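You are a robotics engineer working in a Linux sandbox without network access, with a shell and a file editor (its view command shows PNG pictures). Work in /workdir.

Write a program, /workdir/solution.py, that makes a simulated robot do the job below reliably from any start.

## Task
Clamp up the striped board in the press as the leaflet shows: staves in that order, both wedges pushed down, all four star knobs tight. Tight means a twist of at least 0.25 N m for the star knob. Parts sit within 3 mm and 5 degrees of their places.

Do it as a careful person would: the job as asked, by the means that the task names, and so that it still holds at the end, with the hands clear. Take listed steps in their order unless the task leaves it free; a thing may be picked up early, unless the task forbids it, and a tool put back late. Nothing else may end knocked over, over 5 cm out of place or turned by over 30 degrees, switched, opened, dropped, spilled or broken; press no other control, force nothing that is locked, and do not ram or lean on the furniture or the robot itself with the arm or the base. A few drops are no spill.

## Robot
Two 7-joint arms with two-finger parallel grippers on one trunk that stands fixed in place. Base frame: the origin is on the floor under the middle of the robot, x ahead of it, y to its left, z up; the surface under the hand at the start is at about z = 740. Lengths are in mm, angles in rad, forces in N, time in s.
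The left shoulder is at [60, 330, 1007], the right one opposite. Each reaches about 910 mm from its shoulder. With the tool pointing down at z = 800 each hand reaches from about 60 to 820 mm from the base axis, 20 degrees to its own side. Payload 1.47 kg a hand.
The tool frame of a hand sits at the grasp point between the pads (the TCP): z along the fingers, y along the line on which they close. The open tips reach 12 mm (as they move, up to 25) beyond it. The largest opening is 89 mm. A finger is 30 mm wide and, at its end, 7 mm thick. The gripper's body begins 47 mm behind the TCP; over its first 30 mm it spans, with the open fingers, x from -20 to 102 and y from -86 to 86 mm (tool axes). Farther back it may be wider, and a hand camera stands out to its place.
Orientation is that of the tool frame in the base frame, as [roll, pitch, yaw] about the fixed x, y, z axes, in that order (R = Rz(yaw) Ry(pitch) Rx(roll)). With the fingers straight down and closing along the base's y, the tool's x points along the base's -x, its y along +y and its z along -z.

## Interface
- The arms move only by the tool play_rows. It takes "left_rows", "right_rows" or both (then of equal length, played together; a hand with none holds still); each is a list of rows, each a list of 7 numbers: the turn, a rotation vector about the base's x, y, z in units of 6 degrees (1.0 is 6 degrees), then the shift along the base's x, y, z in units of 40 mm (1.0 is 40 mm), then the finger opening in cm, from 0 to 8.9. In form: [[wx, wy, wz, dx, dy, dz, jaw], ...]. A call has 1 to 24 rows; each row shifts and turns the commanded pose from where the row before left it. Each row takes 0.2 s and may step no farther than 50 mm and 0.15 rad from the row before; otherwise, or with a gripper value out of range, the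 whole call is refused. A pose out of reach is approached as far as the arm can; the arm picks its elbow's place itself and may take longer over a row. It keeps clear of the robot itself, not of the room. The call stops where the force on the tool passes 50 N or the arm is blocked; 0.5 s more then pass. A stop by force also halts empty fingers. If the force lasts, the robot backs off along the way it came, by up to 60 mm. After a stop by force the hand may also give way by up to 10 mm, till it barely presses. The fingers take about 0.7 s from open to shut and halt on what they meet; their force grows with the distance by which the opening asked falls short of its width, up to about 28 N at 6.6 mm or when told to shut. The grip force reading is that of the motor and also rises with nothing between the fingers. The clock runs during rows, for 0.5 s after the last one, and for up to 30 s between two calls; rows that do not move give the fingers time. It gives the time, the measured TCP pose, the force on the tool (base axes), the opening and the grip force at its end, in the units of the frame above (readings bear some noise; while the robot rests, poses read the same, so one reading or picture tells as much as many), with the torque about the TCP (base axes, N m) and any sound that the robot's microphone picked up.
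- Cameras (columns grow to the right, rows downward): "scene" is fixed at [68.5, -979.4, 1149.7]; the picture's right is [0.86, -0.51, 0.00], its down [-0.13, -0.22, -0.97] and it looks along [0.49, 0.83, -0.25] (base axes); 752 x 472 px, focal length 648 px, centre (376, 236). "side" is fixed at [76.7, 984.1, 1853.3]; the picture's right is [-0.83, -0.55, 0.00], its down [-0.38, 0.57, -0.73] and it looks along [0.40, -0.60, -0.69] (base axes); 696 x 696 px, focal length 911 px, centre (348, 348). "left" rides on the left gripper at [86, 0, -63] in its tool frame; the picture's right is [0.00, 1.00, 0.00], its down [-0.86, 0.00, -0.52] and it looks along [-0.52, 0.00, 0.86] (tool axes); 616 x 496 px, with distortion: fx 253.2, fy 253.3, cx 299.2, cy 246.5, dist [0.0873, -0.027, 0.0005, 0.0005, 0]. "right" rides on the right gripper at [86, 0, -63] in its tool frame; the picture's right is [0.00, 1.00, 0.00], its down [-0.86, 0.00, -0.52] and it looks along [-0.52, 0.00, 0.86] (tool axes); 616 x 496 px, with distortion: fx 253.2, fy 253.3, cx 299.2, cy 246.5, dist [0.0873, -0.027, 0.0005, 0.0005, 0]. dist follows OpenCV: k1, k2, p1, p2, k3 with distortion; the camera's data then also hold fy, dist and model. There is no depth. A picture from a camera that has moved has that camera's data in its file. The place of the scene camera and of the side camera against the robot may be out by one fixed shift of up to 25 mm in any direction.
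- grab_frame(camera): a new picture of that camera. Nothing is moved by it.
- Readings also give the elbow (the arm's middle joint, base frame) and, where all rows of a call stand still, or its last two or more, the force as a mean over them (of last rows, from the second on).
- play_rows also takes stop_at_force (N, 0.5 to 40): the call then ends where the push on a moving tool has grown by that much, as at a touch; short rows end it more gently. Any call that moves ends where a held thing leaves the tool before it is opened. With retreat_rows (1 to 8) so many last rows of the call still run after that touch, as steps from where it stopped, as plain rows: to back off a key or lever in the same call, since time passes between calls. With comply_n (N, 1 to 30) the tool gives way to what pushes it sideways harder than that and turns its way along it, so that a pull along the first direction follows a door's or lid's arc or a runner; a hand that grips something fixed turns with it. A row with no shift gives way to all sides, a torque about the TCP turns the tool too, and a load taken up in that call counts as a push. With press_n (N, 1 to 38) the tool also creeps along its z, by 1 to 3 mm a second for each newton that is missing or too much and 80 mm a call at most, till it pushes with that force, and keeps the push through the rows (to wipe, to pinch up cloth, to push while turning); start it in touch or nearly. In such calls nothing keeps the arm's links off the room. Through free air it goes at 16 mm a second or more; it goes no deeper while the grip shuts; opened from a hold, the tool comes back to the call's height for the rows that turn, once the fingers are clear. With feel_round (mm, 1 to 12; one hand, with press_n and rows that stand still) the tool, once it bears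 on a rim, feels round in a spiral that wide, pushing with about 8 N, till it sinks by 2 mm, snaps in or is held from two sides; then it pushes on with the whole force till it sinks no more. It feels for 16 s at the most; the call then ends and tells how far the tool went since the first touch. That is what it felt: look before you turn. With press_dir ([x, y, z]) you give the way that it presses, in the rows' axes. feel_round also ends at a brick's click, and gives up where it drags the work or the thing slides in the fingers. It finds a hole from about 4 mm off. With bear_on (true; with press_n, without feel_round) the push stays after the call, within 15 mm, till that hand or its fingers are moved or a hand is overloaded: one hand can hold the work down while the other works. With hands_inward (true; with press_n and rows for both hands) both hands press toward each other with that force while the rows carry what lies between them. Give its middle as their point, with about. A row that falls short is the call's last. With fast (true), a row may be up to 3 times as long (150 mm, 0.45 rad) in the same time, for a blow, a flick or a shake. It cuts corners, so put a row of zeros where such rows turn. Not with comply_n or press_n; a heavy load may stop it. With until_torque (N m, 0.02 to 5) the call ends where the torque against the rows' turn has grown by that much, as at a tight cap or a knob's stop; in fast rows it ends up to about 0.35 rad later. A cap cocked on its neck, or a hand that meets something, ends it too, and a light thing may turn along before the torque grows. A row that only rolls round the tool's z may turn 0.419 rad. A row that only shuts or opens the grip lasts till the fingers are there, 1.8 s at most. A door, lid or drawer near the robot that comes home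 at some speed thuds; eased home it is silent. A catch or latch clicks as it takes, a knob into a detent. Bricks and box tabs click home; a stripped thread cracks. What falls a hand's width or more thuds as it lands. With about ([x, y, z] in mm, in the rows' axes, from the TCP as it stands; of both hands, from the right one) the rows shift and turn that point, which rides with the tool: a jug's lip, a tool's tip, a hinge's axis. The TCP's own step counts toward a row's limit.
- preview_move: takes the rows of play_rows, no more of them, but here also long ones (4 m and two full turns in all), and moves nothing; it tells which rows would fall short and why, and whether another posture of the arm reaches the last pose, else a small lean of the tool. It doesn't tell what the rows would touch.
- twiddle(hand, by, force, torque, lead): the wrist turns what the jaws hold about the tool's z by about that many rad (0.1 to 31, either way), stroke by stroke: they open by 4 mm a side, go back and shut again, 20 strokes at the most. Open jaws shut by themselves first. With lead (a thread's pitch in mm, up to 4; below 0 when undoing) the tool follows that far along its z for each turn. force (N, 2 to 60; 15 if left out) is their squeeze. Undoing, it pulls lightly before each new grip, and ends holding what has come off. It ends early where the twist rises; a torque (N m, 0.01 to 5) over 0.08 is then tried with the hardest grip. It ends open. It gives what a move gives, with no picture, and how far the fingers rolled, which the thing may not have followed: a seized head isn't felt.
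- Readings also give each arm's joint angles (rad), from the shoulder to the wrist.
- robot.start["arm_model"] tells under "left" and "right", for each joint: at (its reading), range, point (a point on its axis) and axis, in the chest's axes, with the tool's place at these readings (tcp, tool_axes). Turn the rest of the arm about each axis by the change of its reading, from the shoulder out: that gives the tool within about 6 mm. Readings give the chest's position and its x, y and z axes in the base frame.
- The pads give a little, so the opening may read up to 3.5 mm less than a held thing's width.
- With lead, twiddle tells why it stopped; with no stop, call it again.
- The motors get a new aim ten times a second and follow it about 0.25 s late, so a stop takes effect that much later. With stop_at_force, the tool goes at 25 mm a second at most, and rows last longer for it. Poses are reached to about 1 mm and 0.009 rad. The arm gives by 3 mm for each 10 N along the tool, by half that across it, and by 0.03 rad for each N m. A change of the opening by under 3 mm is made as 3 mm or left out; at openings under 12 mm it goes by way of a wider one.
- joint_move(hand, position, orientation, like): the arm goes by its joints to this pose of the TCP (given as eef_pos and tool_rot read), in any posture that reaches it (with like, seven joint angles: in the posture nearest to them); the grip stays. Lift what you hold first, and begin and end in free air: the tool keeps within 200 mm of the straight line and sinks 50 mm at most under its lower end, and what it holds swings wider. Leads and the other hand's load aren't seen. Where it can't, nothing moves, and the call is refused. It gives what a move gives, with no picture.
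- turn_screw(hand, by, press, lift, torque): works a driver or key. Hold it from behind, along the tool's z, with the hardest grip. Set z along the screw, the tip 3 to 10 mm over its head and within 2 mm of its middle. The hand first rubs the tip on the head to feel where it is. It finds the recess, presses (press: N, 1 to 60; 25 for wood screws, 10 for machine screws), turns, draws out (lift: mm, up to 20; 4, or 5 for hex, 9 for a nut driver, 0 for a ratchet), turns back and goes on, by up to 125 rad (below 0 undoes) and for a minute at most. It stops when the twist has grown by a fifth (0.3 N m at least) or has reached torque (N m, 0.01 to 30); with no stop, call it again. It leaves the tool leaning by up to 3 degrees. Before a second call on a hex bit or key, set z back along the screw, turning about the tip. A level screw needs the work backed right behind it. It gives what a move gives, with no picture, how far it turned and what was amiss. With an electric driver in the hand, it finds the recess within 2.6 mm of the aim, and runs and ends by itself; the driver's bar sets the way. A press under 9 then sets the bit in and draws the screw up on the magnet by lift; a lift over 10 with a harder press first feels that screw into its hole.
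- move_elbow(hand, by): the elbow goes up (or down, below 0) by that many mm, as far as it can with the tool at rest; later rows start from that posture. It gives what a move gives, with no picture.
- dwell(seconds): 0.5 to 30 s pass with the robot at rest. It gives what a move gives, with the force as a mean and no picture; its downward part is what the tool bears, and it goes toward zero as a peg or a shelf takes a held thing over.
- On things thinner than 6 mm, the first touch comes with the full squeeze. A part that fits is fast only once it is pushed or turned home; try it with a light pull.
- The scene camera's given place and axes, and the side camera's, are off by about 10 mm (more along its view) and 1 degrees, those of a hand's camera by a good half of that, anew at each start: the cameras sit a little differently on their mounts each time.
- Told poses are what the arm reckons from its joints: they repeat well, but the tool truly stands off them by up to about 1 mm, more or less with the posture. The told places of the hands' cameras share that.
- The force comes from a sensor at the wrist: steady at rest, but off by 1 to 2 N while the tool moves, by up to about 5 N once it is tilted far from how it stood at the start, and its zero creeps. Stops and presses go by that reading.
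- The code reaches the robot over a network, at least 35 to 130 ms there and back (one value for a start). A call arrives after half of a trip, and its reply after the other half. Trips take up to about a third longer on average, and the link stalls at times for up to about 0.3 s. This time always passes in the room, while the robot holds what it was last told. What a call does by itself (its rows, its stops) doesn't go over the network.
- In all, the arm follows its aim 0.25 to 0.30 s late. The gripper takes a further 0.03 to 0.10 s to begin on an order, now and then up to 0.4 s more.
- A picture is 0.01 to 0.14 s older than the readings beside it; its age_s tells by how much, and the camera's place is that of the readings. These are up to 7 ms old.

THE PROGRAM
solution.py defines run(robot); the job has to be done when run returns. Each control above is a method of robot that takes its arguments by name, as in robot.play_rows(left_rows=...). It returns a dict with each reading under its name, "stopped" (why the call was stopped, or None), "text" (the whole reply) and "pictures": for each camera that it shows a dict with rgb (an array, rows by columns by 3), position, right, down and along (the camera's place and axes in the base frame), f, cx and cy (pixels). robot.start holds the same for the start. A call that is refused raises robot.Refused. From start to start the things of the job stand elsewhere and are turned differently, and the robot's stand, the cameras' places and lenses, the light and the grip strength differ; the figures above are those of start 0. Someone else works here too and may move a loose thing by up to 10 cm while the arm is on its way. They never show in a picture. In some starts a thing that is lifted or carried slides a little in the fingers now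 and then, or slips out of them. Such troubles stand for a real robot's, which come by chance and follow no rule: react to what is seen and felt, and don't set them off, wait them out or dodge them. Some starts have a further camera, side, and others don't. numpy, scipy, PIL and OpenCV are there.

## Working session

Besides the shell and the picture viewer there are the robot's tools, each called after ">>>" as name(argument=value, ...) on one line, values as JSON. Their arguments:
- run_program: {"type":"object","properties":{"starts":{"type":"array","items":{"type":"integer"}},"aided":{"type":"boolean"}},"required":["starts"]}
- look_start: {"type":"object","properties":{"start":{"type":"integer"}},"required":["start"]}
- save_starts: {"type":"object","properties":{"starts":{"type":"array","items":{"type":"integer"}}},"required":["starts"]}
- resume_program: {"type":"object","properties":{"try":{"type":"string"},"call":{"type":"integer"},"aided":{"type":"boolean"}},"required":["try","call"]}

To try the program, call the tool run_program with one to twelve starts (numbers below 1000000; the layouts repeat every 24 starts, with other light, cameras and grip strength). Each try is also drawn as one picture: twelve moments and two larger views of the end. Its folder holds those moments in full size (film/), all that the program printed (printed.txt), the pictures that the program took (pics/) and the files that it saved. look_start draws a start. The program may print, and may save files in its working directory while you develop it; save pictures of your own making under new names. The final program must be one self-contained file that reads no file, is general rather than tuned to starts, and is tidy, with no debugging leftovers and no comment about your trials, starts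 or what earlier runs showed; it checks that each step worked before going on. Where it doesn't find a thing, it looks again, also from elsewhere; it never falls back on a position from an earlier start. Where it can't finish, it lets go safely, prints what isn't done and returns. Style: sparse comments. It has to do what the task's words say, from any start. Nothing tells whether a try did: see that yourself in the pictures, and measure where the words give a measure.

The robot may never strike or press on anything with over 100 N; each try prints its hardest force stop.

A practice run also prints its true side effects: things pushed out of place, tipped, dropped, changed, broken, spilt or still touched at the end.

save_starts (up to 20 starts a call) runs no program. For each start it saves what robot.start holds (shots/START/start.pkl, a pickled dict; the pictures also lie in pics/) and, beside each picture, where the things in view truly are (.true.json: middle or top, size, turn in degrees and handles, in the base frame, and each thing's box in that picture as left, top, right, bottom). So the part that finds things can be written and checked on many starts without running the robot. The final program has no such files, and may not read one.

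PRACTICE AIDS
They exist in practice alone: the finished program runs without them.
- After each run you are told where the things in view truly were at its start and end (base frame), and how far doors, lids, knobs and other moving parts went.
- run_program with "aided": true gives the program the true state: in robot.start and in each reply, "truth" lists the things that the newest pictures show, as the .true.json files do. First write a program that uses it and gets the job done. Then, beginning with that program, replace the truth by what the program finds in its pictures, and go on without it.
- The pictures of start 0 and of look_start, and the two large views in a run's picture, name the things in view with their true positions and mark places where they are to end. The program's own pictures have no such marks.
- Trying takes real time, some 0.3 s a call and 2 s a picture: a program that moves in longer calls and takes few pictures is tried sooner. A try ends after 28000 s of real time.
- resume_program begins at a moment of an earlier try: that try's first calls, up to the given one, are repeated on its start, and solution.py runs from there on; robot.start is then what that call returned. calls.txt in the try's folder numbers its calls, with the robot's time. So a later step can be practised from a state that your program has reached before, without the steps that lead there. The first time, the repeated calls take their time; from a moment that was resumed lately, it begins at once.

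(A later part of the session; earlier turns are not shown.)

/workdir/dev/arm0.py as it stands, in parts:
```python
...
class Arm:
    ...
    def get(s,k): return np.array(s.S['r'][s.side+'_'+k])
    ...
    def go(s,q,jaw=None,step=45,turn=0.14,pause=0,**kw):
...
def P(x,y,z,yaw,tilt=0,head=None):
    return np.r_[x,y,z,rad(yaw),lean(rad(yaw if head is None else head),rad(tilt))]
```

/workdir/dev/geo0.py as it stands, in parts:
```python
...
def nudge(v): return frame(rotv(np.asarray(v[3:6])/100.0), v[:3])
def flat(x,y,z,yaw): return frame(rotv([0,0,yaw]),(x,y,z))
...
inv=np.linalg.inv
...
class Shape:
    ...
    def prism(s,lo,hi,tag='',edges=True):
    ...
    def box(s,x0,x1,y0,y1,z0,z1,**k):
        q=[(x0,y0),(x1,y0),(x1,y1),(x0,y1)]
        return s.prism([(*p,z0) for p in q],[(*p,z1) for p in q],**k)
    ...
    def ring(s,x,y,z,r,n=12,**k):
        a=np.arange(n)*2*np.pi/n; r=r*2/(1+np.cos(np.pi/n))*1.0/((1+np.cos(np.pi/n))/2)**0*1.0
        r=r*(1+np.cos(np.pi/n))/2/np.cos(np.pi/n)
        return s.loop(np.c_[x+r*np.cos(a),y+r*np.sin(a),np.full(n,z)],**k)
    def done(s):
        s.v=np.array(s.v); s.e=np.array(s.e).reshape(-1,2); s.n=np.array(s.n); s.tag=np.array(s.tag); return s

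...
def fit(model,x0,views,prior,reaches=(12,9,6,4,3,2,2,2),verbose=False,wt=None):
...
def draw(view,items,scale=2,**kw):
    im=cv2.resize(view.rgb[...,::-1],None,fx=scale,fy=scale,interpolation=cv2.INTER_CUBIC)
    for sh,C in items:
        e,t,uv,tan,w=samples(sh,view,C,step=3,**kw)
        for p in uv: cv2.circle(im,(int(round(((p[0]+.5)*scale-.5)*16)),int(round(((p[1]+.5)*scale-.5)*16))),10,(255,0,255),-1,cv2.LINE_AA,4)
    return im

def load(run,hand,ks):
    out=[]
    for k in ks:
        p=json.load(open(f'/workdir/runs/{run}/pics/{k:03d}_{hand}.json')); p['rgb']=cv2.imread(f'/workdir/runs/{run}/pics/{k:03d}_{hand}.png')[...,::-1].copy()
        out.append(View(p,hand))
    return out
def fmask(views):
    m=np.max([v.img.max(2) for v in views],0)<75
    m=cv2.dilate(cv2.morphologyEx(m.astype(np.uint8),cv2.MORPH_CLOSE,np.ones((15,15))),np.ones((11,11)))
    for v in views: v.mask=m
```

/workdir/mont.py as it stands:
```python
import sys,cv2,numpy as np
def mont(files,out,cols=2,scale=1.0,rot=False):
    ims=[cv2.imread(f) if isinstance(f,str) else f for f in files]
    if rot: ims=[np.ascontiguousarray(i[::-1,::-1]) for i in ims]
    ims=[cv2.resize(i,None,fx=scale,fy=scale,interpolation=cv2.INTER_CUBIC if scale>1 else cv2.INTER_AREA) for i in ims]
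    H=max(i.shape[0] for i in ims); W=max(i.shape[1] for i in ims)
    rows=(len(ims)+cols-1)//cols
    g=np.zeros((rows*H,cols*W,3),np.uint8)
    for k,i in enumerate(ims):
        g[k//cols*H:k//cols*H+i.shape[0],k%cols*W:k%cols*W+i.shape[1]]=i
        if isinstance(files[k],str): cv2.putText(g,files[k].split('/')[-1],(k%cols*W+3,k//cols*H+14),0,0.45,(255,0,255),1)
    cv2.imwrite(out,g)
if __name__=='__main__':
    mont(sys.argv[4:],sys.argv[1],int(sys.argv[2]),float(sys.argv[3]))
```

View /workdir/tmp/m.png

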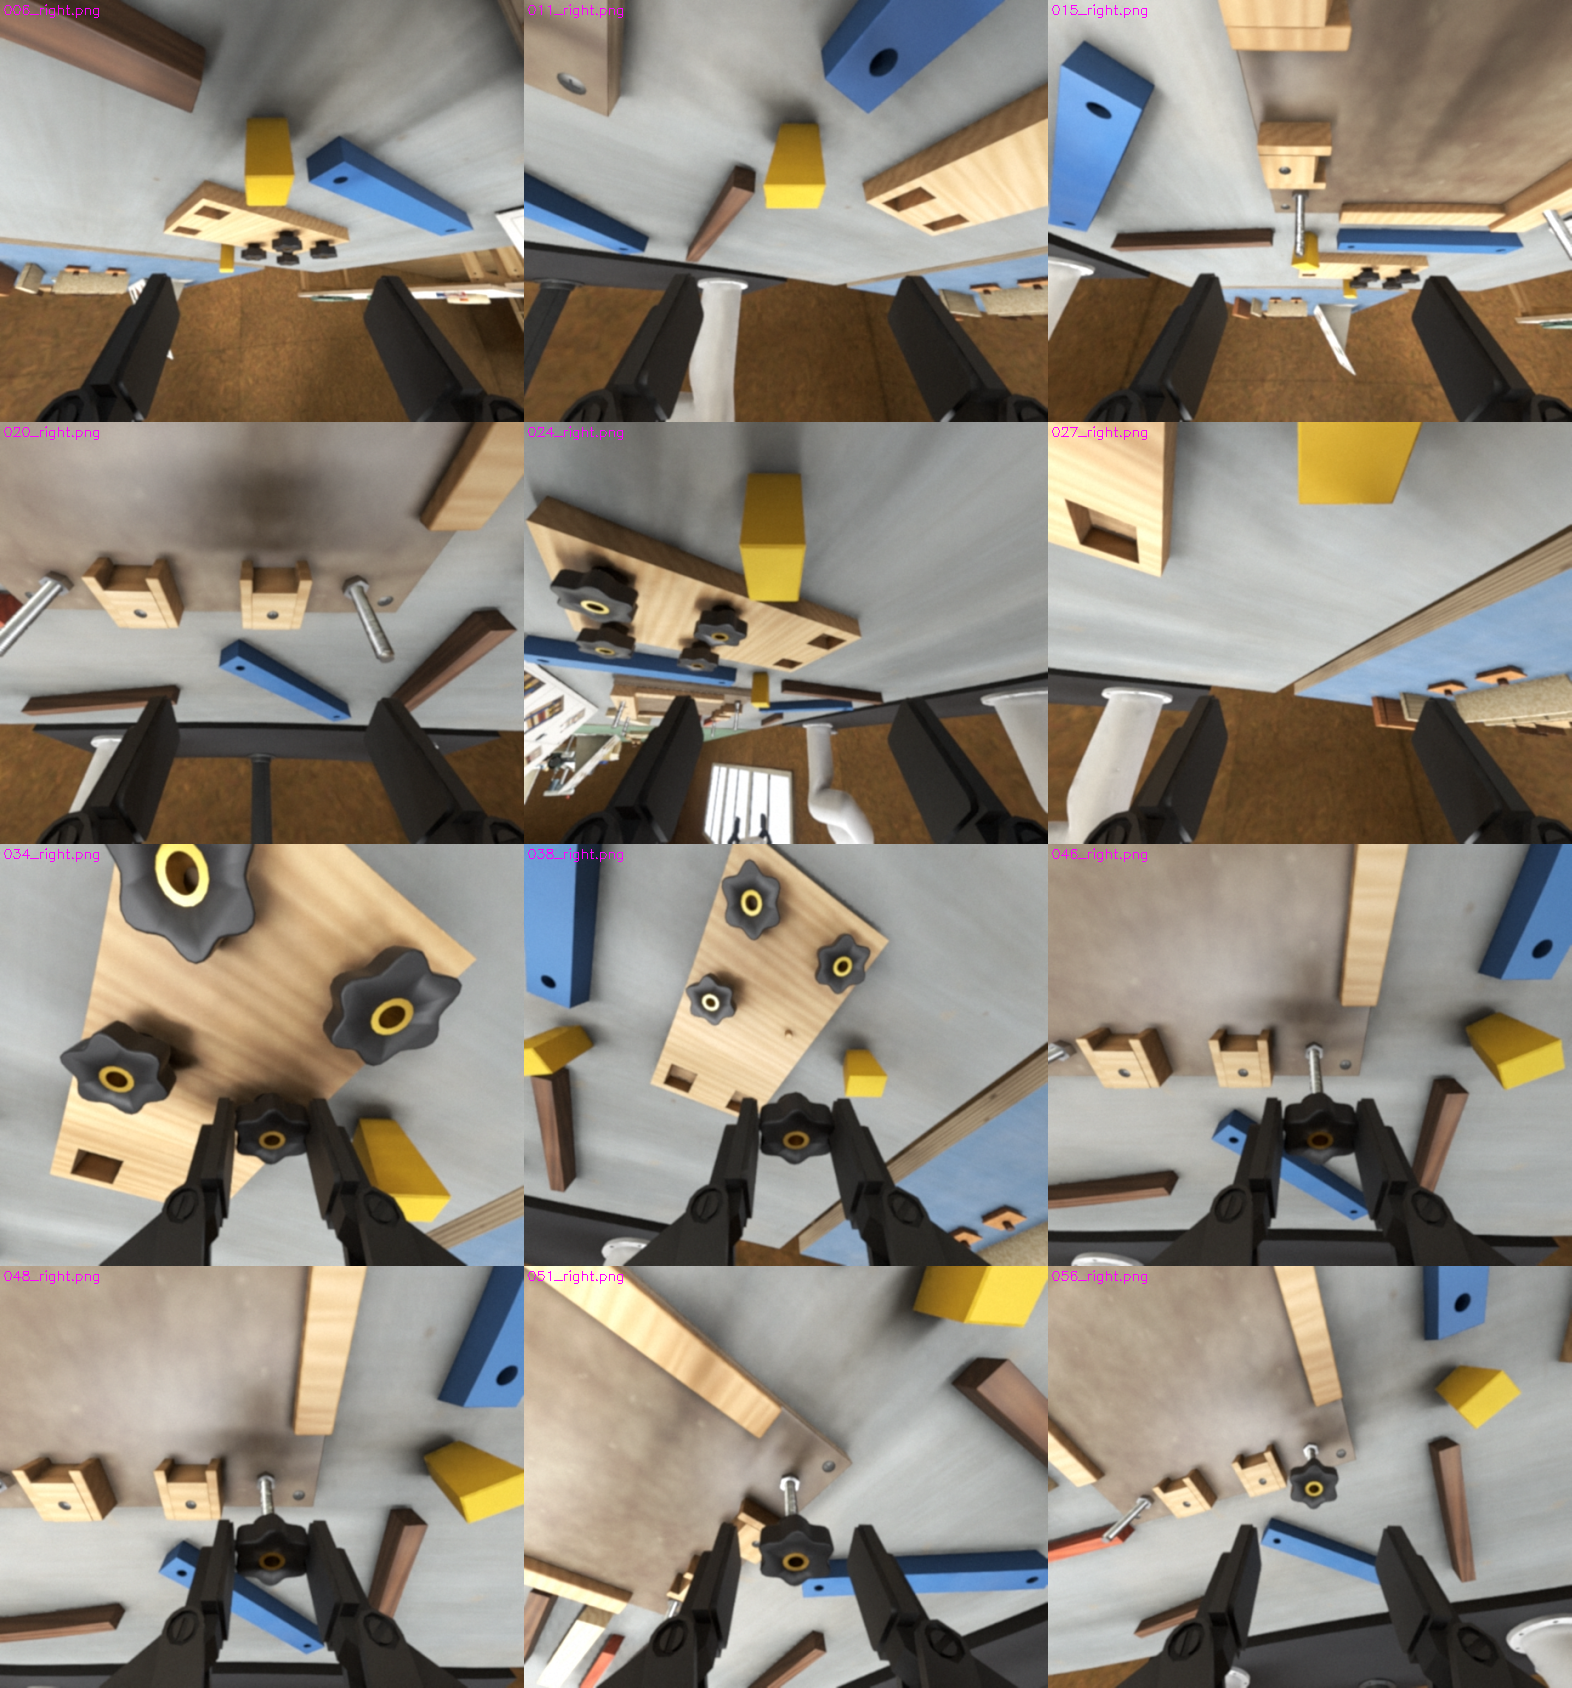

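```bash
cd /workdir/dev; cat > m_parts2.py <<'E'
from geo0 import *
import sys; sys.path.insert(0,'/workdir'); from mont import mont
R=load('005_start2','right',(3,6,8,10,13,15,17,20,22,25,27,29,32,34))+load('006_start2','right',(6,11,15,18,20,24,27)); fmask(R)
L=load('003_start2','left',(2,4,6,9,11,14,16,18,20,23,25,27)); fmask(L); views=R+L
D=dict(wt=16,w1=8,w2=13,ww=12,wh=50,v1=8,v2=13,bh=98,br=4.8,bz=18,fz=36,rz=30,kkz=38,sy=96,sb=15,sf=-182,sz=76,bx=-208,kf=-172,kf0=-171,kt=-163.6,nr=7.5,nz=24,nf=-182,ny=96,sr=3.8)
names=list(D)
def wedge(d,a,b):
    return Shape().prism([(-d['ww'],-d[a],0),(d['ww'],-d[a],0),(d['ww'],d[b],0),(-d['ww'],d[b],0)],[(-d['ww'],-d['wt'],d['wh']),(d['ww'],-d['wt'],d['wh']),(d['ww'],d['wt'],d['wh']),(-d['ww'],d['wt'],d['wh'])]).done()
def bar(d): return Shape().box(-15,15,-115,115,0,22).ring(0,d['bh'],22,d['br']).ring(0,-d['bh'],22,d['br']).done()
def stave(w): return Shape().box(-110,110,-w/2,w/2,0,22).done()
def tray(d): return Shape().box(-60,60,-112.5,112.5,0,20).done()
def press(d):
    s=Shape(); g=lambda k:d[k]
    s.box(g('bx'),30,-135,135,0,g('bz')); s.box(0,30,-135,135,g('bz'),g('fz'))
    for q in (-1,1):
        s.box(-142,0,q*112,q*135,g('bz'),g('rz'))
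        c=q*42
        s.prism([(-204,c-13,g('bz')),(g('kf0'),c-13,g('bz')),(g('kf0'),c+13,g('bz')),(-204,c+13,g('bz'))],[(-204,c-13,g('kkz')),(g('kf'),c-13,g('kkz')),(g('kf'),c+13,g('kkz')),(-204,c+13,g('kkz'))])
        for p in (-1,1): s.box(-204,g('kt'),c+p*13,c+p*20,g('bz'),g('kkz'))
        s.ring(g('sb'),q*g('sy'),g('sz'),g('sr')); s.ring(g('sf'),q*g('sy'),g('sz'),g('sr'))
        s.ring(-190.3,c,g('kkz'),3.8); s.ring(15,c,g('fz'),3.8); s.ring(-196,q*123,g('bz'),4.5)
    return s.done()
O=[('w1',555,-179,-146),('w2',665,-443,-152),('bar',374,-35,135),('bar',716,-176,-90),('tray',657,-328,-93),('s18',399,-179,-175),('s18',658,323,-89),('s30',604,350,-90),('s30',753,361,-69),('s16',516,320,-91),('press',730.2,50,0)]
cache={}; n=len(names)
def model(x):
    key=tuple(x[12:12+n])
    if key not in cache:
        d=dict(zip(names,key)); cache[key]=dict(w1=wedge(d,'w1','w2'),w2=wedge(d,'v1','v2'),bar=bar(d),tray=tray(d),s18=stave(18),s30=stave(30),s16=stave(16),press=press(d))
    M={'left':nudge(x[:6]),'right':nudge(x[6:12])}; Ci=[inv(v.told@M[v.hand]) for v in views]; parts=[]
    for i,o in enumerate(O):
        q=x[12+n+3*i:12+n+3*i+3]; P=flat(q[0],q[1],740,np.radians(q[2]))
        parts.append((cache[key][o[0]],[c@P if np.linalg.norm((c@P)[:3,3])<(330 if o[0]!='press' else 500) else None for c in Ci]))
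    return parts,[{}]*len(views)
x=np.r_[4.17,1,3.79,0.06,0.44,0.46,-7.7,-3.8,5.44,0.55,-0.55,-0.58,[D[k] for k in names],np.array([o[1:] for o in O]).ravel()]
pr=np.r_[[3,3,3,1,1,1]*2,[3]*n,[2,2,2]*len(O)]
x,sd,_=fit(model,x,views,pr,(6,4,4,3,2,2),True); print(x[:12]); print({k:round(v,2) for k,v in zip(names,x[12:].tolist())})
for i,o in enumerate(O): print(o,x[12+n+3*i:12+n+3*i+3])
parts,kws=model(x)
def Z(i,x0,y0,w,h,f): return draw(views[i],[(p[0],p[1][i]) for p in parts if p[1][i] is not None],f)[y0*f:(y0+h)*f,x0*f:(x0+w)*f]
mont([Z(15,260,130,120,125,6),Z(14,260,130,120,125,6),Z(16,230,130,120,125,6),Z(18,265,150,240,140,3),Z(21+8,380,100,120,125,6),Z(21+11,490,230,120,125,6)],'/workdir/tmp/m.png',2)
E
time python3 m_parts2.py
```

```text
6 13064 rms 0.578 inl 0.75
4 13065 rms 0.46 inl 0.77
4 13064 rms 0.46 inl 0.77
3 13066 rms 0.386 inl 0.78
2 13069 rms 0.292 inl 0.78
2 13063 rms 0.291 inl 0.77
[ 3.99  1.04  3.87  0.07  0.47  0.44 -7.57 -3.73  5.55  0.56 -0.57 -0.59]
{'wt': 16.2, 'w1': 6.51, 'w2': 15.78, 'ww': 12.01, 'wh': 48.85, 'v1': 5.88, 'v2': 15.71, 'bh': 98.17, 'br': 4.83, 'bz': 17.85, 'fz': 35.27, 'rz': 29.01, 'kkz': 37.84, 'sy': 95.2, 'sb': 14.92, 'sf': -181.57, 'sz': 76.16, 'bx': -207.77, 'kf': -172.51, 'kf0': -172.09, 'kt': -163.56, 'nr': 7.5, 'nz': 24.0, 'nf': -182.0, 'ny': 96.0, 'sr': 2.96}
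('w1', 555, -179, -146) [ 555.15 -179.48 -145.86]
('w2', 665, -443, -152) [ 664.97 -443.14 -152.53]
('bar', 374, -35, 135) [374.8  -34.9  134.72]
('bar', 716, -176, -90) [ 717.15 -176.22  -90.47]
('tray', 657, -328, -93) [ 657.4  -327.77  -92.57]
('s18', 399, -179, -175) [ 398.93 -179.05 -174.72]
('s18', 658, 323, -89) [657.88 322.91 -88.6 ]
('s30', 604, 350, -90) [604. 350. -90.]
('s30', 753, 361, -69) [752.91 360.81 -68.89]
('s16', 516, 320, -91) [515.19 319.84 -91.09]
('press', 730.2, 50, 0) [730.69  49.78   0.07]
real	0m5.602s
user	0m6.183s
sys	0m0.316s
```

View /workdir/tmp/m.png

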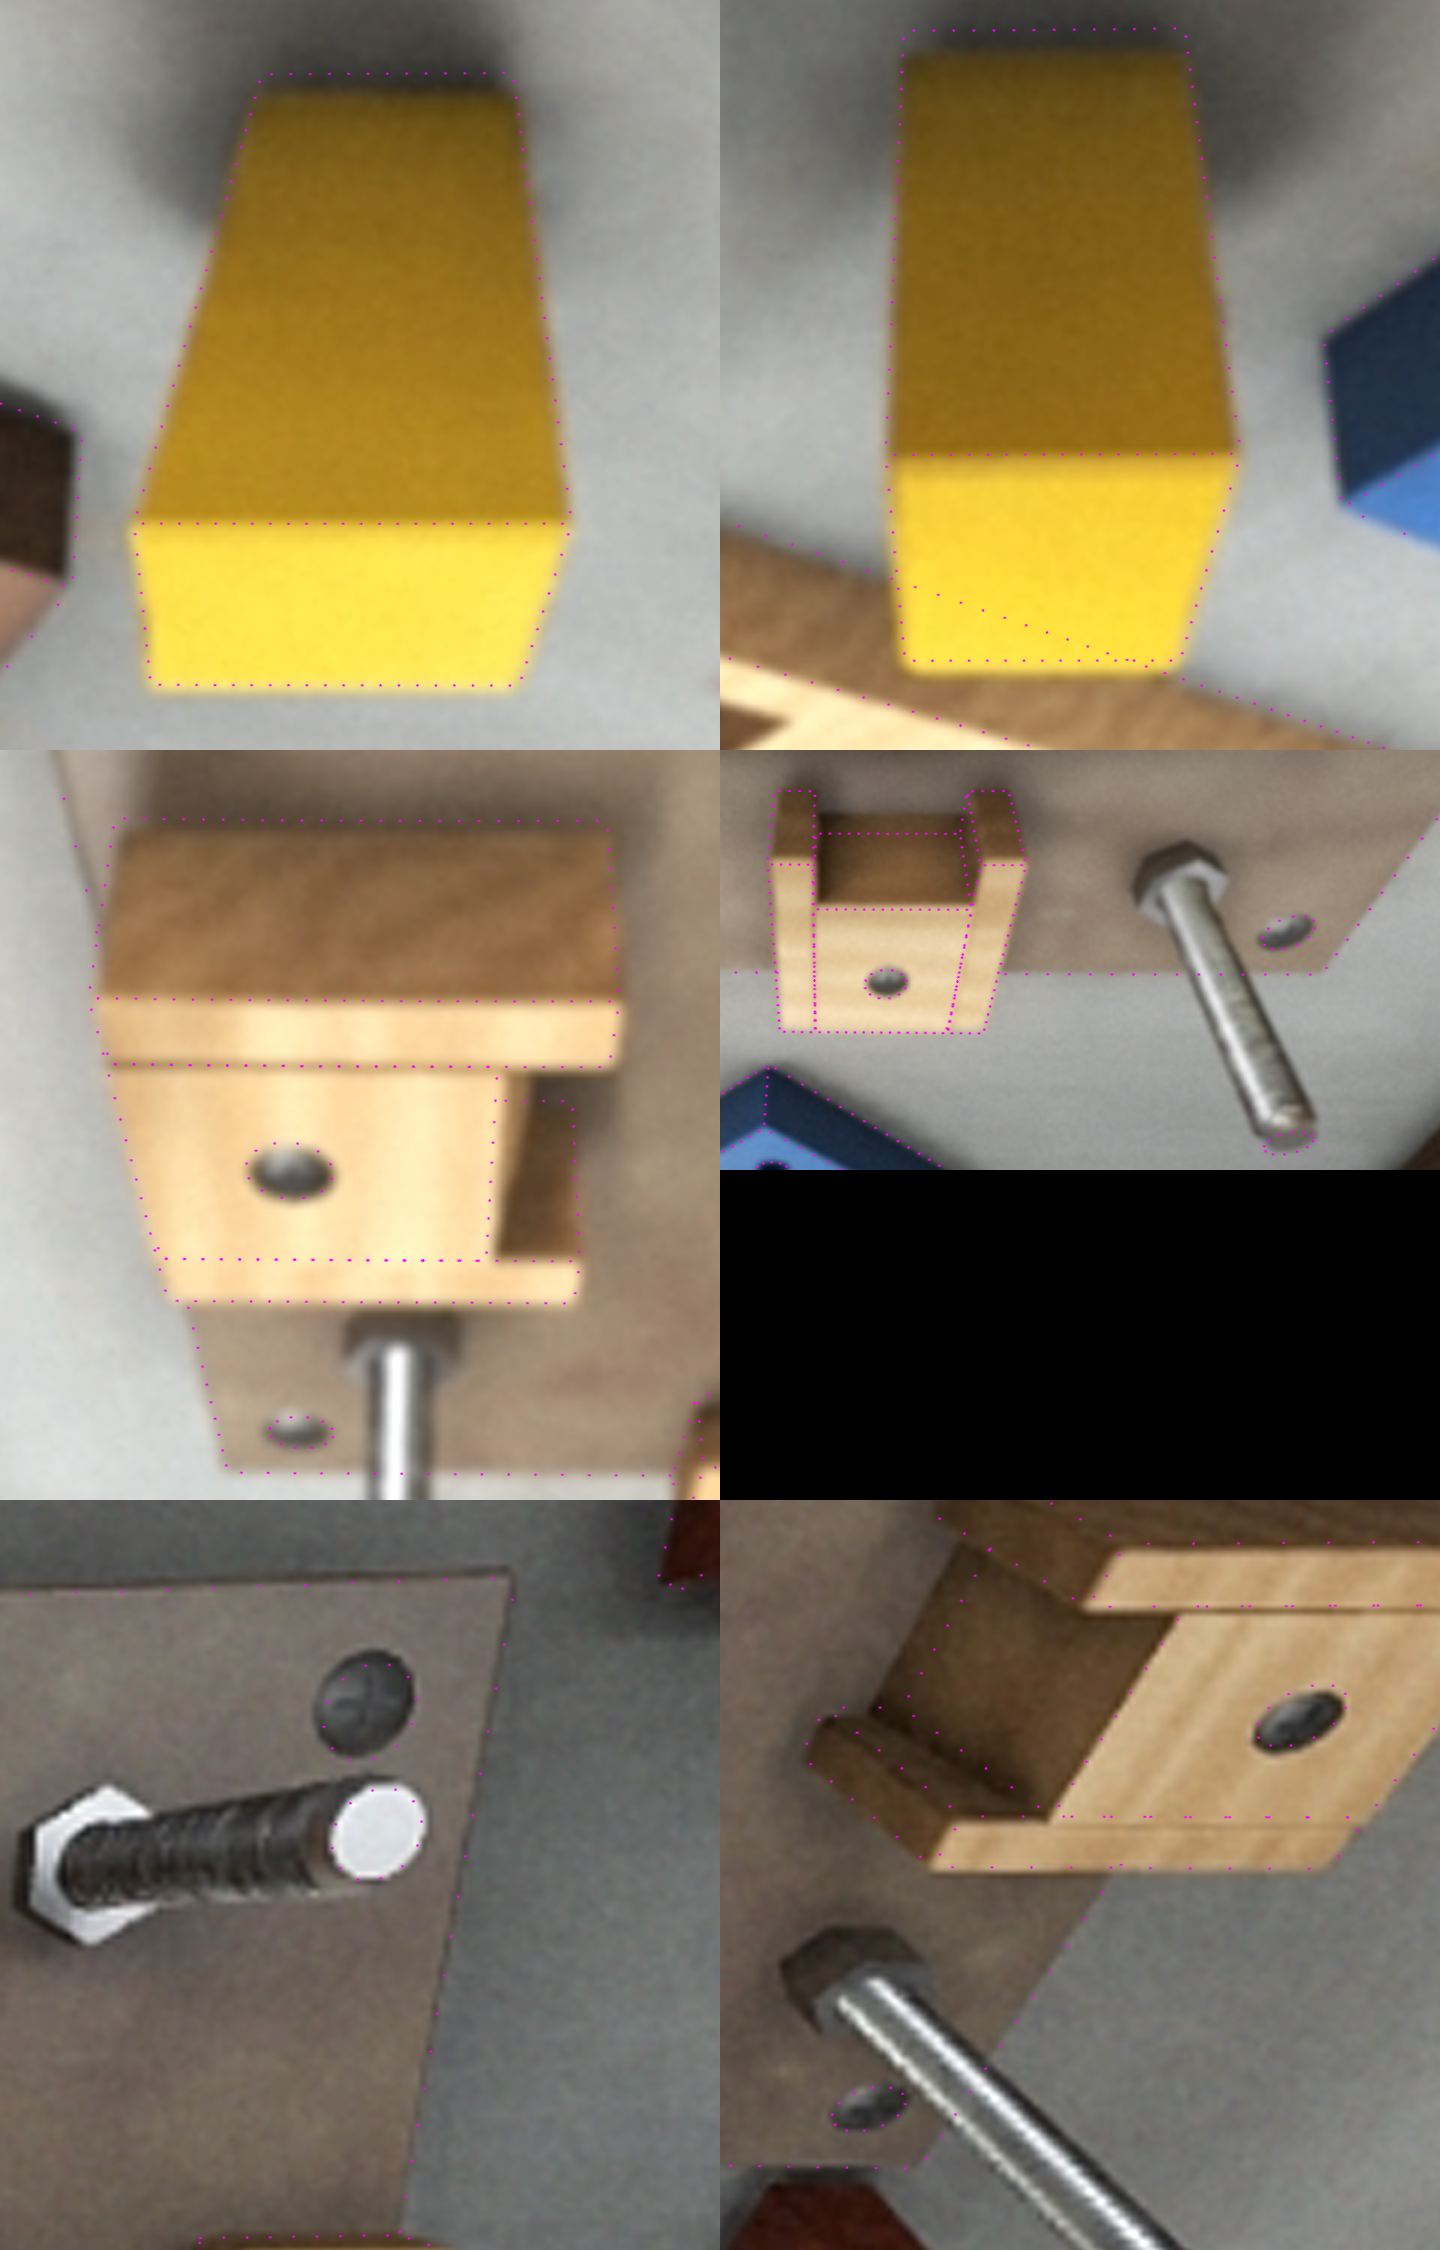

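```bash
cd /workdir; cat > solution.py <<'E'
import sys, pickle; sys.path.insert(0,'/workdir/dev')
from arm0 import *
def run(robot):
    S={'r':robot.start}; L=Arm(robot,'left',S); R=Arm(robot,'right',S); out=[]
    def snap(a):
        r=a.snap(); p=r['pictures'][a.side]
        out.append(dict(hand=a.side,pic={k:v for k,v in p.items() if k!='rgb'},truth=r.get('truth'),r={k:v for k,v in S['r'].items() if k not in('pictures','text','truth')}))
    R.go(P(400,-330,990,0,30),0); snap(R)
    L.go(P(400,400,990,0,30),0); snap(L)
    L.go(P(720,430,990,0,30)); snap(L)
    L.go(P(620,130,990,0,30)); snap(L)
    L.go(P(620,70,890,-90,15)); snap(L)
    L.go(P(620,150,890,70,15)); snap(L)
    L.go(P(400,420,990,0,0))
    R.go(P(720,-300,990,0,30)); snap(R)
    R.go(P(520,0,990,0,30)); snap(R)
    R.go(P(590,20,890,-60,10)); snap(R)
    R.go(P(610,80,890,90,15)); snap(R)
    pickle.dump(out,open('meta.pkl','wb'))
E
```

```text
(no output)
```

>>> run_program(starts=[0,1,3,5], aided=true)

```text
start 0: the program ran to its end; ended at 40 s after 21 calls; force stops 0; side effects: none; picture: runs/007_start0/film.png
truly, at the start (base frame, mm): walnut stave middle [709.0, 430.0, 751.0], turned -97.0 degrees; ash stave middle [863.0, 462.0, 751.0], turned 91.0 degrees; padauk stave middle [546.0, 383.0, 751.0], turned -95.0 degrees; walnut stave middle [659.0, 419.0, 751.0], turned -89.0 degrees; padauk stave middle [400.0, 230.0, 751.0], turned 128.0 degrees; ash stave middle [607.0, 395.0, 751.0], turned 92.0 degrees; walnut stave middle [641.0, -76.0, 751.0], turned 7.0 degrees; yellow wedge middle [738.0, -370.0, 765.0], turned 172.0 degrees; blue clamping bar middle [393.0, -9.0, 751.0], turned 59.0 degrees; yellow wedge middle [676.0, -412.0, 765.0],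 turned 103.0 degrees; blue clamping bar middle [379.0, -221.0, 751.0], turned 5.0 degrees; star knob middle [677.0, -230.0, 771.0], turned -93.0 degrees; star knob middle [673.0, -300.0, 771.0], turned -93.0 degrees; star knob middle [747.0, -233.0, 771.0], turned -93.0 degrees; star knob middle [743.0, -303.0, 771.0], turned -93.0 degrees; cell cover middle [440.0, -810.0, 751.0], turned -90.0 degrees
truly, at the end (base frame, mm): walnut stave middle [709.0, 430.0, 751.0], turned -97.0 degrees; ash stave middle [863.0, 462.0, 751.0], turned 91.0 degrees; padauk stave middle [546.0, 383.0, 751.0], turned -95.0 degrees; walnut stave middle [659.0, 419.0, 751.0], turned -89.0 degrees; padauk stave middle [400.0, 230.0, 751.0], turned 128.0 degrees; ash stave middle [607.0, 395.0, 751.0], turned 92.0 degrees; walnut stave middle [641.0, -76.0, 751.0], turned 7.0 degrees; yellow wedge middle [738.0, -370.0, 765.0], turned 172.0 degrees; blue clamping bar middle [393.0, -9.0, 751.0], turned 59.0 degrees; yellow wedge middle [676.0, -412.0, 765.0], turned 103.0 degrees; blue clamping bar middle [379.0, -221.0, 751.0], turned 5.0 degrees; star knob middle [677.0, -230.0, 771.0], turned -93.0 degrees; star knob middle [673.0, -300.0, 771.0], turned -93.0 degrees; star knob middle [747.0, -233.0, 771.0], turned -93.0 degrees; star knob middle [743.0, -303.0, 771.0], turned -93.0 degrees; press leaflet middle [923.0, 32.0, 873.0], turned -86.0 degrees
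5.4 r go [ 400.6 -328.5  990.6] [  0.2    0.03 -30.19] F [-0.1  0.4 -0.2] T [-0.05 -0.04 -0.03] gap 0.0 22.6 J7 0.206 
10.7 l go [398.9 400.3 990.6] [ -0.12  -0.1  -30.02] F [ 0.2  0.5 -0.3] T [-0.04  0.04  0.  ] gap 0.0 22.8 J7 -0.042 
13.8 l go [719.3 431.1 991.2] [  0.12   0.08 -30.02] F [0.4 0.2 0.4] T [-0.02  0.09  0.01] gap 0.0 22.4 J7 -0.483 
16.9 l go [619.8 131.7 990.2] [  0.12   0.08 -30.02] F [0.2 0.6 0.4] T [-0.08  0.07 -0.03] gap 0.0 22.7 J7 0.572 
20.8 l go [619.2  70.2 891.7] [-89.89 -14.9   -0.06] F [ 0.5 -0.1  0.3] T [ 0.03  0.07 -0.01] gap 0.0 23.0 J7 -1.436 
25.7 l go [619.3 149.3 891.6] [70.24 14.12 -5.11] F [0.7 0.1 0.7] T [-0.07  0.12  0.02] gap 0.0 22.6 J7 1.422 
28.2 l go [399.5 419.9 990.6] [-0.11 -0.21 -0.11] F [0.2 0.7 0.3] T [-0.11  0.05  0.  ] gap 0.0 22.6 J7 0.311 
30.4 r go [ 720.8 -298.8  990.9] [  0.01   0.04 -30.02] F [0.  0.  0.4] T [0.01 0.   0.  ] gap 0.0 22.7 J7 -0.007 
32.9 r go [521.   -0.7 990.8] [ -0.12  -0.1  -30.19] F [ 0.1 -0.3 -0.1] T [0.04 0.   0.01] gap 0.0 22.2 J7 1.073 
35.4 r go [590.8  19.5 891. ] [-60.1   -8.82  -5.11] F [-0.2 -0.2 -0.1] T [ 0.04 -0.04  0.  ] gap 0.0 22.7 J7 1.698 
39.9 r go [610.   80.8 890.6] [90.02 15.07  0.04] F [ 0.  -0.2  0.2] T [ 0.03  0.01 -0.03] gap 0.0 22.7 J7 -0.927

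start 1: the program ran to its end; ended at 42 s after 21 calls; force stops 0; side effects: none; picture: runs/007_start1/film.png
truly, at the start (base frame, mm): walnut stave middle [717.0, 355.0, 751.0], turned -100.0 degrees; ash stave middle [800.0, 278.0, 751.0], turned -78.0 degrees; padauk stave middle [551.0, 350.0, 751.0], turned -90.0 degrees; walnut stave middle [648.0, 358.0, 751.0], turned -89.0 degrees; padauk stave middle [393.0, 165.0, 751.0], turned 57.0 degrees; ash stave middle [600.0, 416.0, 751.0], turned -86.0 degrees; walnut stave middle [439.0, -277.0, 751.0], turned 77.0 degrees; yellow wedge middle [802.0, -434.0, 765.0], turned -130.0 degrees; blue clamping bar middle [703.0, -159.0, 751.0], turned 131.0 degrees; yellow wedge middle [914.0, -245.0, 765.0], turned 151.0 degrees; blue clamping bar middle [383.0, -24.0, 751.0], turned 66.0 degrees; star knob middle [641.0, -327.0, 771.0], turned -80.0 degrees; star knob middle [653.0, -396.0, 771.0], turned -80.0 degrees; star knob middle [710.0, -315.0, 771.0], turned -80.0 degrees; star knob middle [722.0, -384.0, 771.0], turned -80.0 degrees
truly, at the end (base frame, mm): walnut stave middle [717.0, 355.0, 751.0], turned -100.0 degrees; ash stave middle [800.0, 278.0, 751.0], turned -78.0 degrees; padauk stave middle [551.0, 350.0, 751.0], turned -90.0 degrees; walnut stave middle [648.0, 358.0, 751.0], turned -89.0 degrees; padauk stave middle [393.0, 165.0, 751.0], turned 57.0 degrees; ash stave middle [600.0, 416.0, 751.0], turned -86.0 degrees; walnut stave middle [439.0, -277.0, 751.0], turned 77.0 degrees; yellow wedge middle [802.0, -434.0, 765.0], turned -130.0 degrees; blue clamping bar middle [703.0, -159.0, 751.0], turned 131.0 degrees; yellow wedge middle [914.0, -245.0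, 765.0], turned 151.0 degrees; blue clamping bar middle [383.0, -24.0, 751.0], turned 66.0 degrees; star knob middle [641.0, -327.0, 771.0], turned -80.0 degrees; star knob middle [653.0, -396.0, 771.0], turned -80.0 degrees; star knob middle [710.0, -315.0, 771.0], turned -80.0 degrees; star knob middle [722.0, -384.0, 771.0], turned -80.0 degrees; press leaflet middle [954.0, 135.0, 873.0], turned -90.0 degrees
5.3 r go [ 399.4 -328.6  989.6] [  0.06  -0.16 -29.91] F [0.1 0.2 0. ] T [ 0.    0.02 -0.02] gap 0.0 22.6 J7 0.305 
10.7 l go [399.5 401.7 990.6] [  0.17  -0.09 -30.2 ] F [ 0.2 -0.6  0. ] T [0.07 0.02 0.04] gap 0.0 22.3 J7 -0.318 
13.9 l go [719.3 430.2 992.1] [  0.12   0.08 -30.19] F [ 0.  -0.1  0.1] T [0.01 0.   0.01] gap 0.0 22.4 J7 -0.319 
17.1 l go [619.3 131.4 990.1] [  0.12   0.08 -30.19] F [-0.3 -0.1  0.1] T [ 0.02 -0.03  0.01] gap 0.0 22.9 J7 0.654 
21.2 l go [619.5  70.8 890.1] [-90.02 -15.18   0.1 ] F [0.  0.  0.2] T [0.01 0.   0.  ] gap 0.0 22.8 J7 -1.265 
26.1 l go [619.6 151.3 890.4] [70.06 14.14 -5.22] F [0.  0.2 0.1] T [ 0.02 -0.02 -0.01] gap 0.0 22.7 J7 1.667 
29.6 l go [399.8 420.2 990.8] [ 0.11 -0.02  0.29] F [-0.2  0.   0. ] T [ 0.01 -0.04  0.01] gap 0.0 22.8 J7 0.009 
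31.9 r go [ 720.4 -299.3  990. ] [ -0.11  -0.02 -29.79] F [0.3 0.  0.3] T [ 0.    0.03 -0.01] gap 0.0 22.8 J7 -0.066 
34.5 r go [520.    0.4 990.4] [ -0.17  -0.07 -30.02] F [ 0.5 -0.2  0.4] T [0.04 0.08 0.02] gap 0.0 22.8 J7 1.063 
37.1 r go [590.2  20.2 889.6] [-59.83  -8.72  -4.83] F [0.2 0.1 0.1] T [-0.01  0.    0.02] gap 0.0 22.7 J7 1.62 
41.8 r go [610.6  81.1 889.3] [90.08 15.01  0.11] F [ 0.1  0.3 -0.4] T [-0.01  0.    0.  ] gap 0.0 22.2 J7 -1.0

start 3: the program ran to its end; ended at 43 s after 21 calls; force stops 0; side effects: none; picture: runs/007_start3/film.png
truly, at the start (base frame, mm): walnut stave middle [725.0, 481.0, 751.0], turned -103.0 degrees; ash stave middle [886.0, 529.0, 751.0], turned 80.0 degrees; padauk stave middle [382.0, 416.0, 751.0], turned -44.0 degrees; walnut stave middle [644.0, 415.0, 751.0], turned 102.0 degrees; padauk stave middle [493.0, 486.0, 751.0], turned -89.0 degrees; ash stave middle [562.0, 511.0, 751.0], turned 99.0 degrees; walnut stave middle [376.0, -11.0, 751.0], turned -89.0 degrees; yellow wedge middle [862.0, -166.0, 765.0], turned 38.0 degrees; blue clamping bar middle [671.0, -35.0, 751.0], turned -94.0 degrees; yellow wedge middle [868.0, -259.0, 765.0], turned 7.0 degrees; blue clamping bar middle [645.0, -89.0, 751.0], turned -90.0 degrees; star knob middle [690.0, -190.0, 771.0], turned -90.0 degrees; star knob middle [690.0, -260.0, 771.0], turned -90.0 degrees; star knob middle [760.0, -190.0, 771.0], turned -90.0 degrees; star knob middle [760.0, -260.0, 771.0], turned -90.0 degrees; cell cover middle [440.0, -760.0, 751.0], turned -90.0 degrees
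truly, at the end (base frame, mm): walnut stave middle [725.0, 481.0, 751.0], turned -103.0 degrees; ash stave middle [886.0, 529.0, 751.0], turned 80.0 degrees; padauk stave middle [382.0, 416.0, 751.0], turned -44.0 degrees; walnut stave middle [644.0, 415.0, 751.0], turned 102.0 degrees; padauk stave middle [493.0, 486.0, 751.0], turned -89.0 degrees; ash stave middle [562.0, 511.0, 751.0], turned 99.0 degrees; walnut stave middle [376.0, -11.0, 751.0], turned -89.0 degrees; yellow wedge middle [862.0, -166.0, 765.0], turned 38.0 degrees; blue clamping bar middle [671.0, -35.0, 751.0], turned -94.0 degrees; yellow wedge middle [868.0, -259.0, 765.0], turned 7.0 degrees; blue clamping bar middle [645.0, -89.0, 751.0], turned -90.0 degrees; star knob middle [690.0, -190.0, 771.0], turned -90.0 degrees; star knob middle [690.0, -260.0, 771.0], turned -90.0 degrees; star knob middle [760.0, -190.0, 771.0], turned -90.0 degrees; star knob middle [760.0, -260.0, 771.0], turned -90.0 degrees; press leaflet middle [942.0, 105.0, 873.0], turned -89.0 degrees
5.3 r go [ 399.6 -330.1  989.8] [  0.28   0.13 -30.08] F [-1.7 -1.3  0.5] T [ 0.17 -0.2   0.09] gap 0.0 22.2 J7 0.04 
10.7 l go [399.1 400.6 990.4] [  0.09  -0.04 -29.97] F [-0.2 -0.7  0.2] T [0.1  0.   0.04] gap 0.0 19.4 J7 -0.068 
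14.0 l go [718.5 430.2 991.1] [ -0.18  -0.11 -30.08] F [ 0.1 -0.4 -0.1] T [0.05 0.01 0.03] gap 0.0 19.5 J7 -0.473 
17.2 l go [619.6 130.8 991.1] [  0.02   0.1  -29.97] F [-0.3 -0.7 -0.4] T [ 0.08 -0.07  0.03] gap 0.0 19.3 J7 0.586 
21.2 l go [619.4  70.6 890.1] [-89.79 -15.18   0.03] F [ 0.  -0.1  0. ] T [0.01 0.01 0.  ] gap 0.0 19.8 J7 -1.414 
26.2 l go [619.4 149.8 890.3] [69.87 14.03 -5.35] F [-0.3 -0.3 -0.2] T [ 0.05 -0.06 -0.01] gap 0.0 19.3 J7 1.457 
29.0 l go [399.  419.6 989.1] [-0.    0.21  0.11] F [-0.5 -0.1 -0.1] T [ 0.02 -0.07  0.  ] gap 0.0 19.5 J7 0.274 
32.1 r go [ 719.4 -300.7  991.4] [  0.17   0.28 -30.08] F [-1.8 -1.2  0.4] T [ 0.14 -0.2   0.09] gap 0.0 22.3 J7 0.066 
35.5 r go [520.2   0.1 990.8] [ -0.24  -0.14 -29.79] F [-1.6 -1.2  0.5] T [ 0.14 -0.18  0.09] gap 0.0 22.0 J7 1.08 
38.1 r go [589.5  20.8 891. ] [-59.87  -8.71  -5.08] F [-0.3 -0.1  0.9] T [ 0.04 -0.03  0.  ] gap 0.0 22.3 J7 1.789 
42.7 r go [611.4  78.5 890.2] [89.98 14.9  -0.21] F [ 0.2 -0.1 -0.4] T [0.01 0.01 0.  ] gap 0.0 22.0 J7 -0.815

start 5: the program ran to its end; ended at 41 s after 21 calls; force stops 0; side effects: none; picture: runs/007_start5/film.png
truly, at the start (base frame, mm): walnut stave middle [707.0, 458.0, 751.0], turned -83.0 degrees; ash stave middle [793.0, 372.0, 751.0], turned 98.0 degrees; padauk stave middle [373.0, 317.0, 751.0], turned 11.0 degrees; walnut stave middle [628.0, 442.0, 751.0], turned -85.0 degrees; padauk stave middle [423.0, 523.0, 751.0], turned 157.0 degrees; ash stave middle [573.0, 438.0, 751.0], turned -93.0 degrees; walnut stave middle [352.0, -154.0, 751.0], turned 167.0 degrees; yellow wedge middle [552.0, -122.0, 765.0], turned -93.0 degrees; blue clamping bar middle [424.0, 117.0, 751.0], turned -13.0 degrees; yellow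 wedge middle [481.0, -42.0, 765.0], turned -148.0 degrees; blue clamping bar middle [684.0, -346.0, 751.0], turned -99.0 degrees; star knob middle [754.0, -179.0, 771.0], turned -99.0 degrees; star knob middle [743.0, -248.0, 771.0], turned -99.0 degrees; star knob middle [823.0, -190.0, 771.0], turned -99.0 degrees; star knob middle [812.0, -259.0, 771.0], turned -99.0 degrees; cell cover middle [440.0, -760.0, 751.0], turned -90.0 degrees
truly, at the end (base frame, mm): walnut stave middle [707.0, 458.0, 751.0], turned -83.0 degrees; ash stave middle [793.0, 372.0, 751.0], turned 98.0 degrees; padauk stave middle [373.0, 317.0, 751.0], turned 11.0 degrees; walnut stave middle [628.0, 442.0, 751.0], turned -85.0 degrees; padauk stave middle [423.0, 523.0, 751.0], turned 157.0 degrees; ash stave middle [573.0, 438.0, 751.0], turned -93.0 degrees; walnut stave middle [352.0, -154.0, 751.0], turned 167.0 degrees; yellow wedge middle [552.0, -122.0, 765.0], turned -93.0 degrees; blue clamping bar middle [424.0, 117.0, 751.0], turned -13.0 degrees; yellow wedge middle [481.0, -42.0, 765.0], turned -148.0 degrees; blue clamping bar middle [684.0, -346.0, 751.0], turned -99.0 degrees; star knob middle [754.0, -179.0, 771.0], turned -99.0 degrees; star knob middle [743.0, -248.0, 771.0], turned -99.0 degrees; star knob middle [823.0, -190.0, 771.0], turned -99.0 degrees; star knob middle [812.0, -259.0, 771.0], turned -99.0 degrees; press leaflet middle [947.0, 157.0, 873.0], turned -88.0 degrees
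5.3 r go [ 399.  -329.2  990.1] [  0.    -0.19 -29.91] F [ 0.   0.3 -0.2] T [-0.05  0.01 -0.01] gap 0.0 19.9 J7 -0.005 
10.5 l go [399.1 399.  989.8] [ -0.2   -0.02 -30.02] F [0.3 0.3 1.3] T [-0.04  0.13 -0.03] gap 0.0 21.2 J7 -0.375 
13.6 l go [718.1 429.7 990.4] [ -0.15   0.01 -29.91] F [0.1 0.1 1.4] T [-0.02  0.13 -0.01] gap 0.0 21.3 J7 -0.286 
16.7 l go [619.3 130.8 989.9] [ -0.15   0.01 -29.91] F [0.1 0.3 1.2] T [-0.04  0.09 -0.02] gap 0.0 21.4 J7 0.658 
20.6 l go [619.3  70.2 889.8] [-89.9  -15.13   0.01] F [-0.2 -0.1  0.3] T [ 0.02 -0.02  0.  ] gap 0.0 21.3 J7 -1.208 
25.5 l go [618.7 149.7 890.2] [69.78 13.86 -5.14] F [-0.1  0.1 -0.1] T [ 0.   -0.01  0.  ] gap 0.0 22.0 J7 1.7 
28.8 l go [400.1 418.7 989.4] [ 0.17 -0.15 -0.  ] F [-0.1  0.  -0.1] T [ 0.   -0.02  0.  ] gap 0.0 20.7 J7 -0.04 
31.2 r go [ 720.  -299.3  989.3] [ -0.05   0.01 -29.79] F [0.3 0.4 0. ] T [-0.06  0.07 -0.01] gap 0.0 19.8 J7 0.119 
33.7 r go [520.   -0.5 990.2] [ -0.2   -0.19 -29.91] F [ 0.3  0.3 -0.2] T [-0.07  0.04 -0.01] gap 0.0 19.4 J7 1.093 
36.1 r go [589.8  20.4 890.2] [-60.1   -8.7   -5.11] F [-0.2  0.4  0.3] T [-0.04 -0.04  0.01] gap 0.0 20.0 J7 1.822 
40.6 r go [610.8  80.8 890.4] [90.01 15.13 -0.03] F [ 0.1 -0.5 -0.7] T [0.08 0.02 0.01] gap 0.0 20.0 J7 -0.77
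```

```bash
cd /workdir; ls runs; ls -l --time-style=full-iso runs/*/meta.pkl; python3 -c "
from mont import *
import glob
f=sorted(glob.glob(glob.glob('runs/*_start5')[0]+'/pics/*.png'))[4:]
mont(f,'tmp/m.png',3,0.8)
"
```

```text
003_start2
004_start2
005_start2
006_start2
007_start0
007_start1
007_start3
007_start5
-rw-r--r-- 1 agent agent 37485 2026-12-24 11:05:19.385667839 +0000 runs/007_start0/meta.pkl
-rw-r--r-- 1 agent agent 37342 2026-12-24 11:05:15.323043165 +0000 runs/007_start1/meta.pkl
-rw-r--r-- 1 agent agent 37485 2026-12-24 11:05:13.589633642 +0000 runs/007_start3/meta.pkl
-rw-r--r-- 1 agent agent 37487 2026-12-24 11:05:07.733733926 +0000 runs/007_start5/meta.pkl
```

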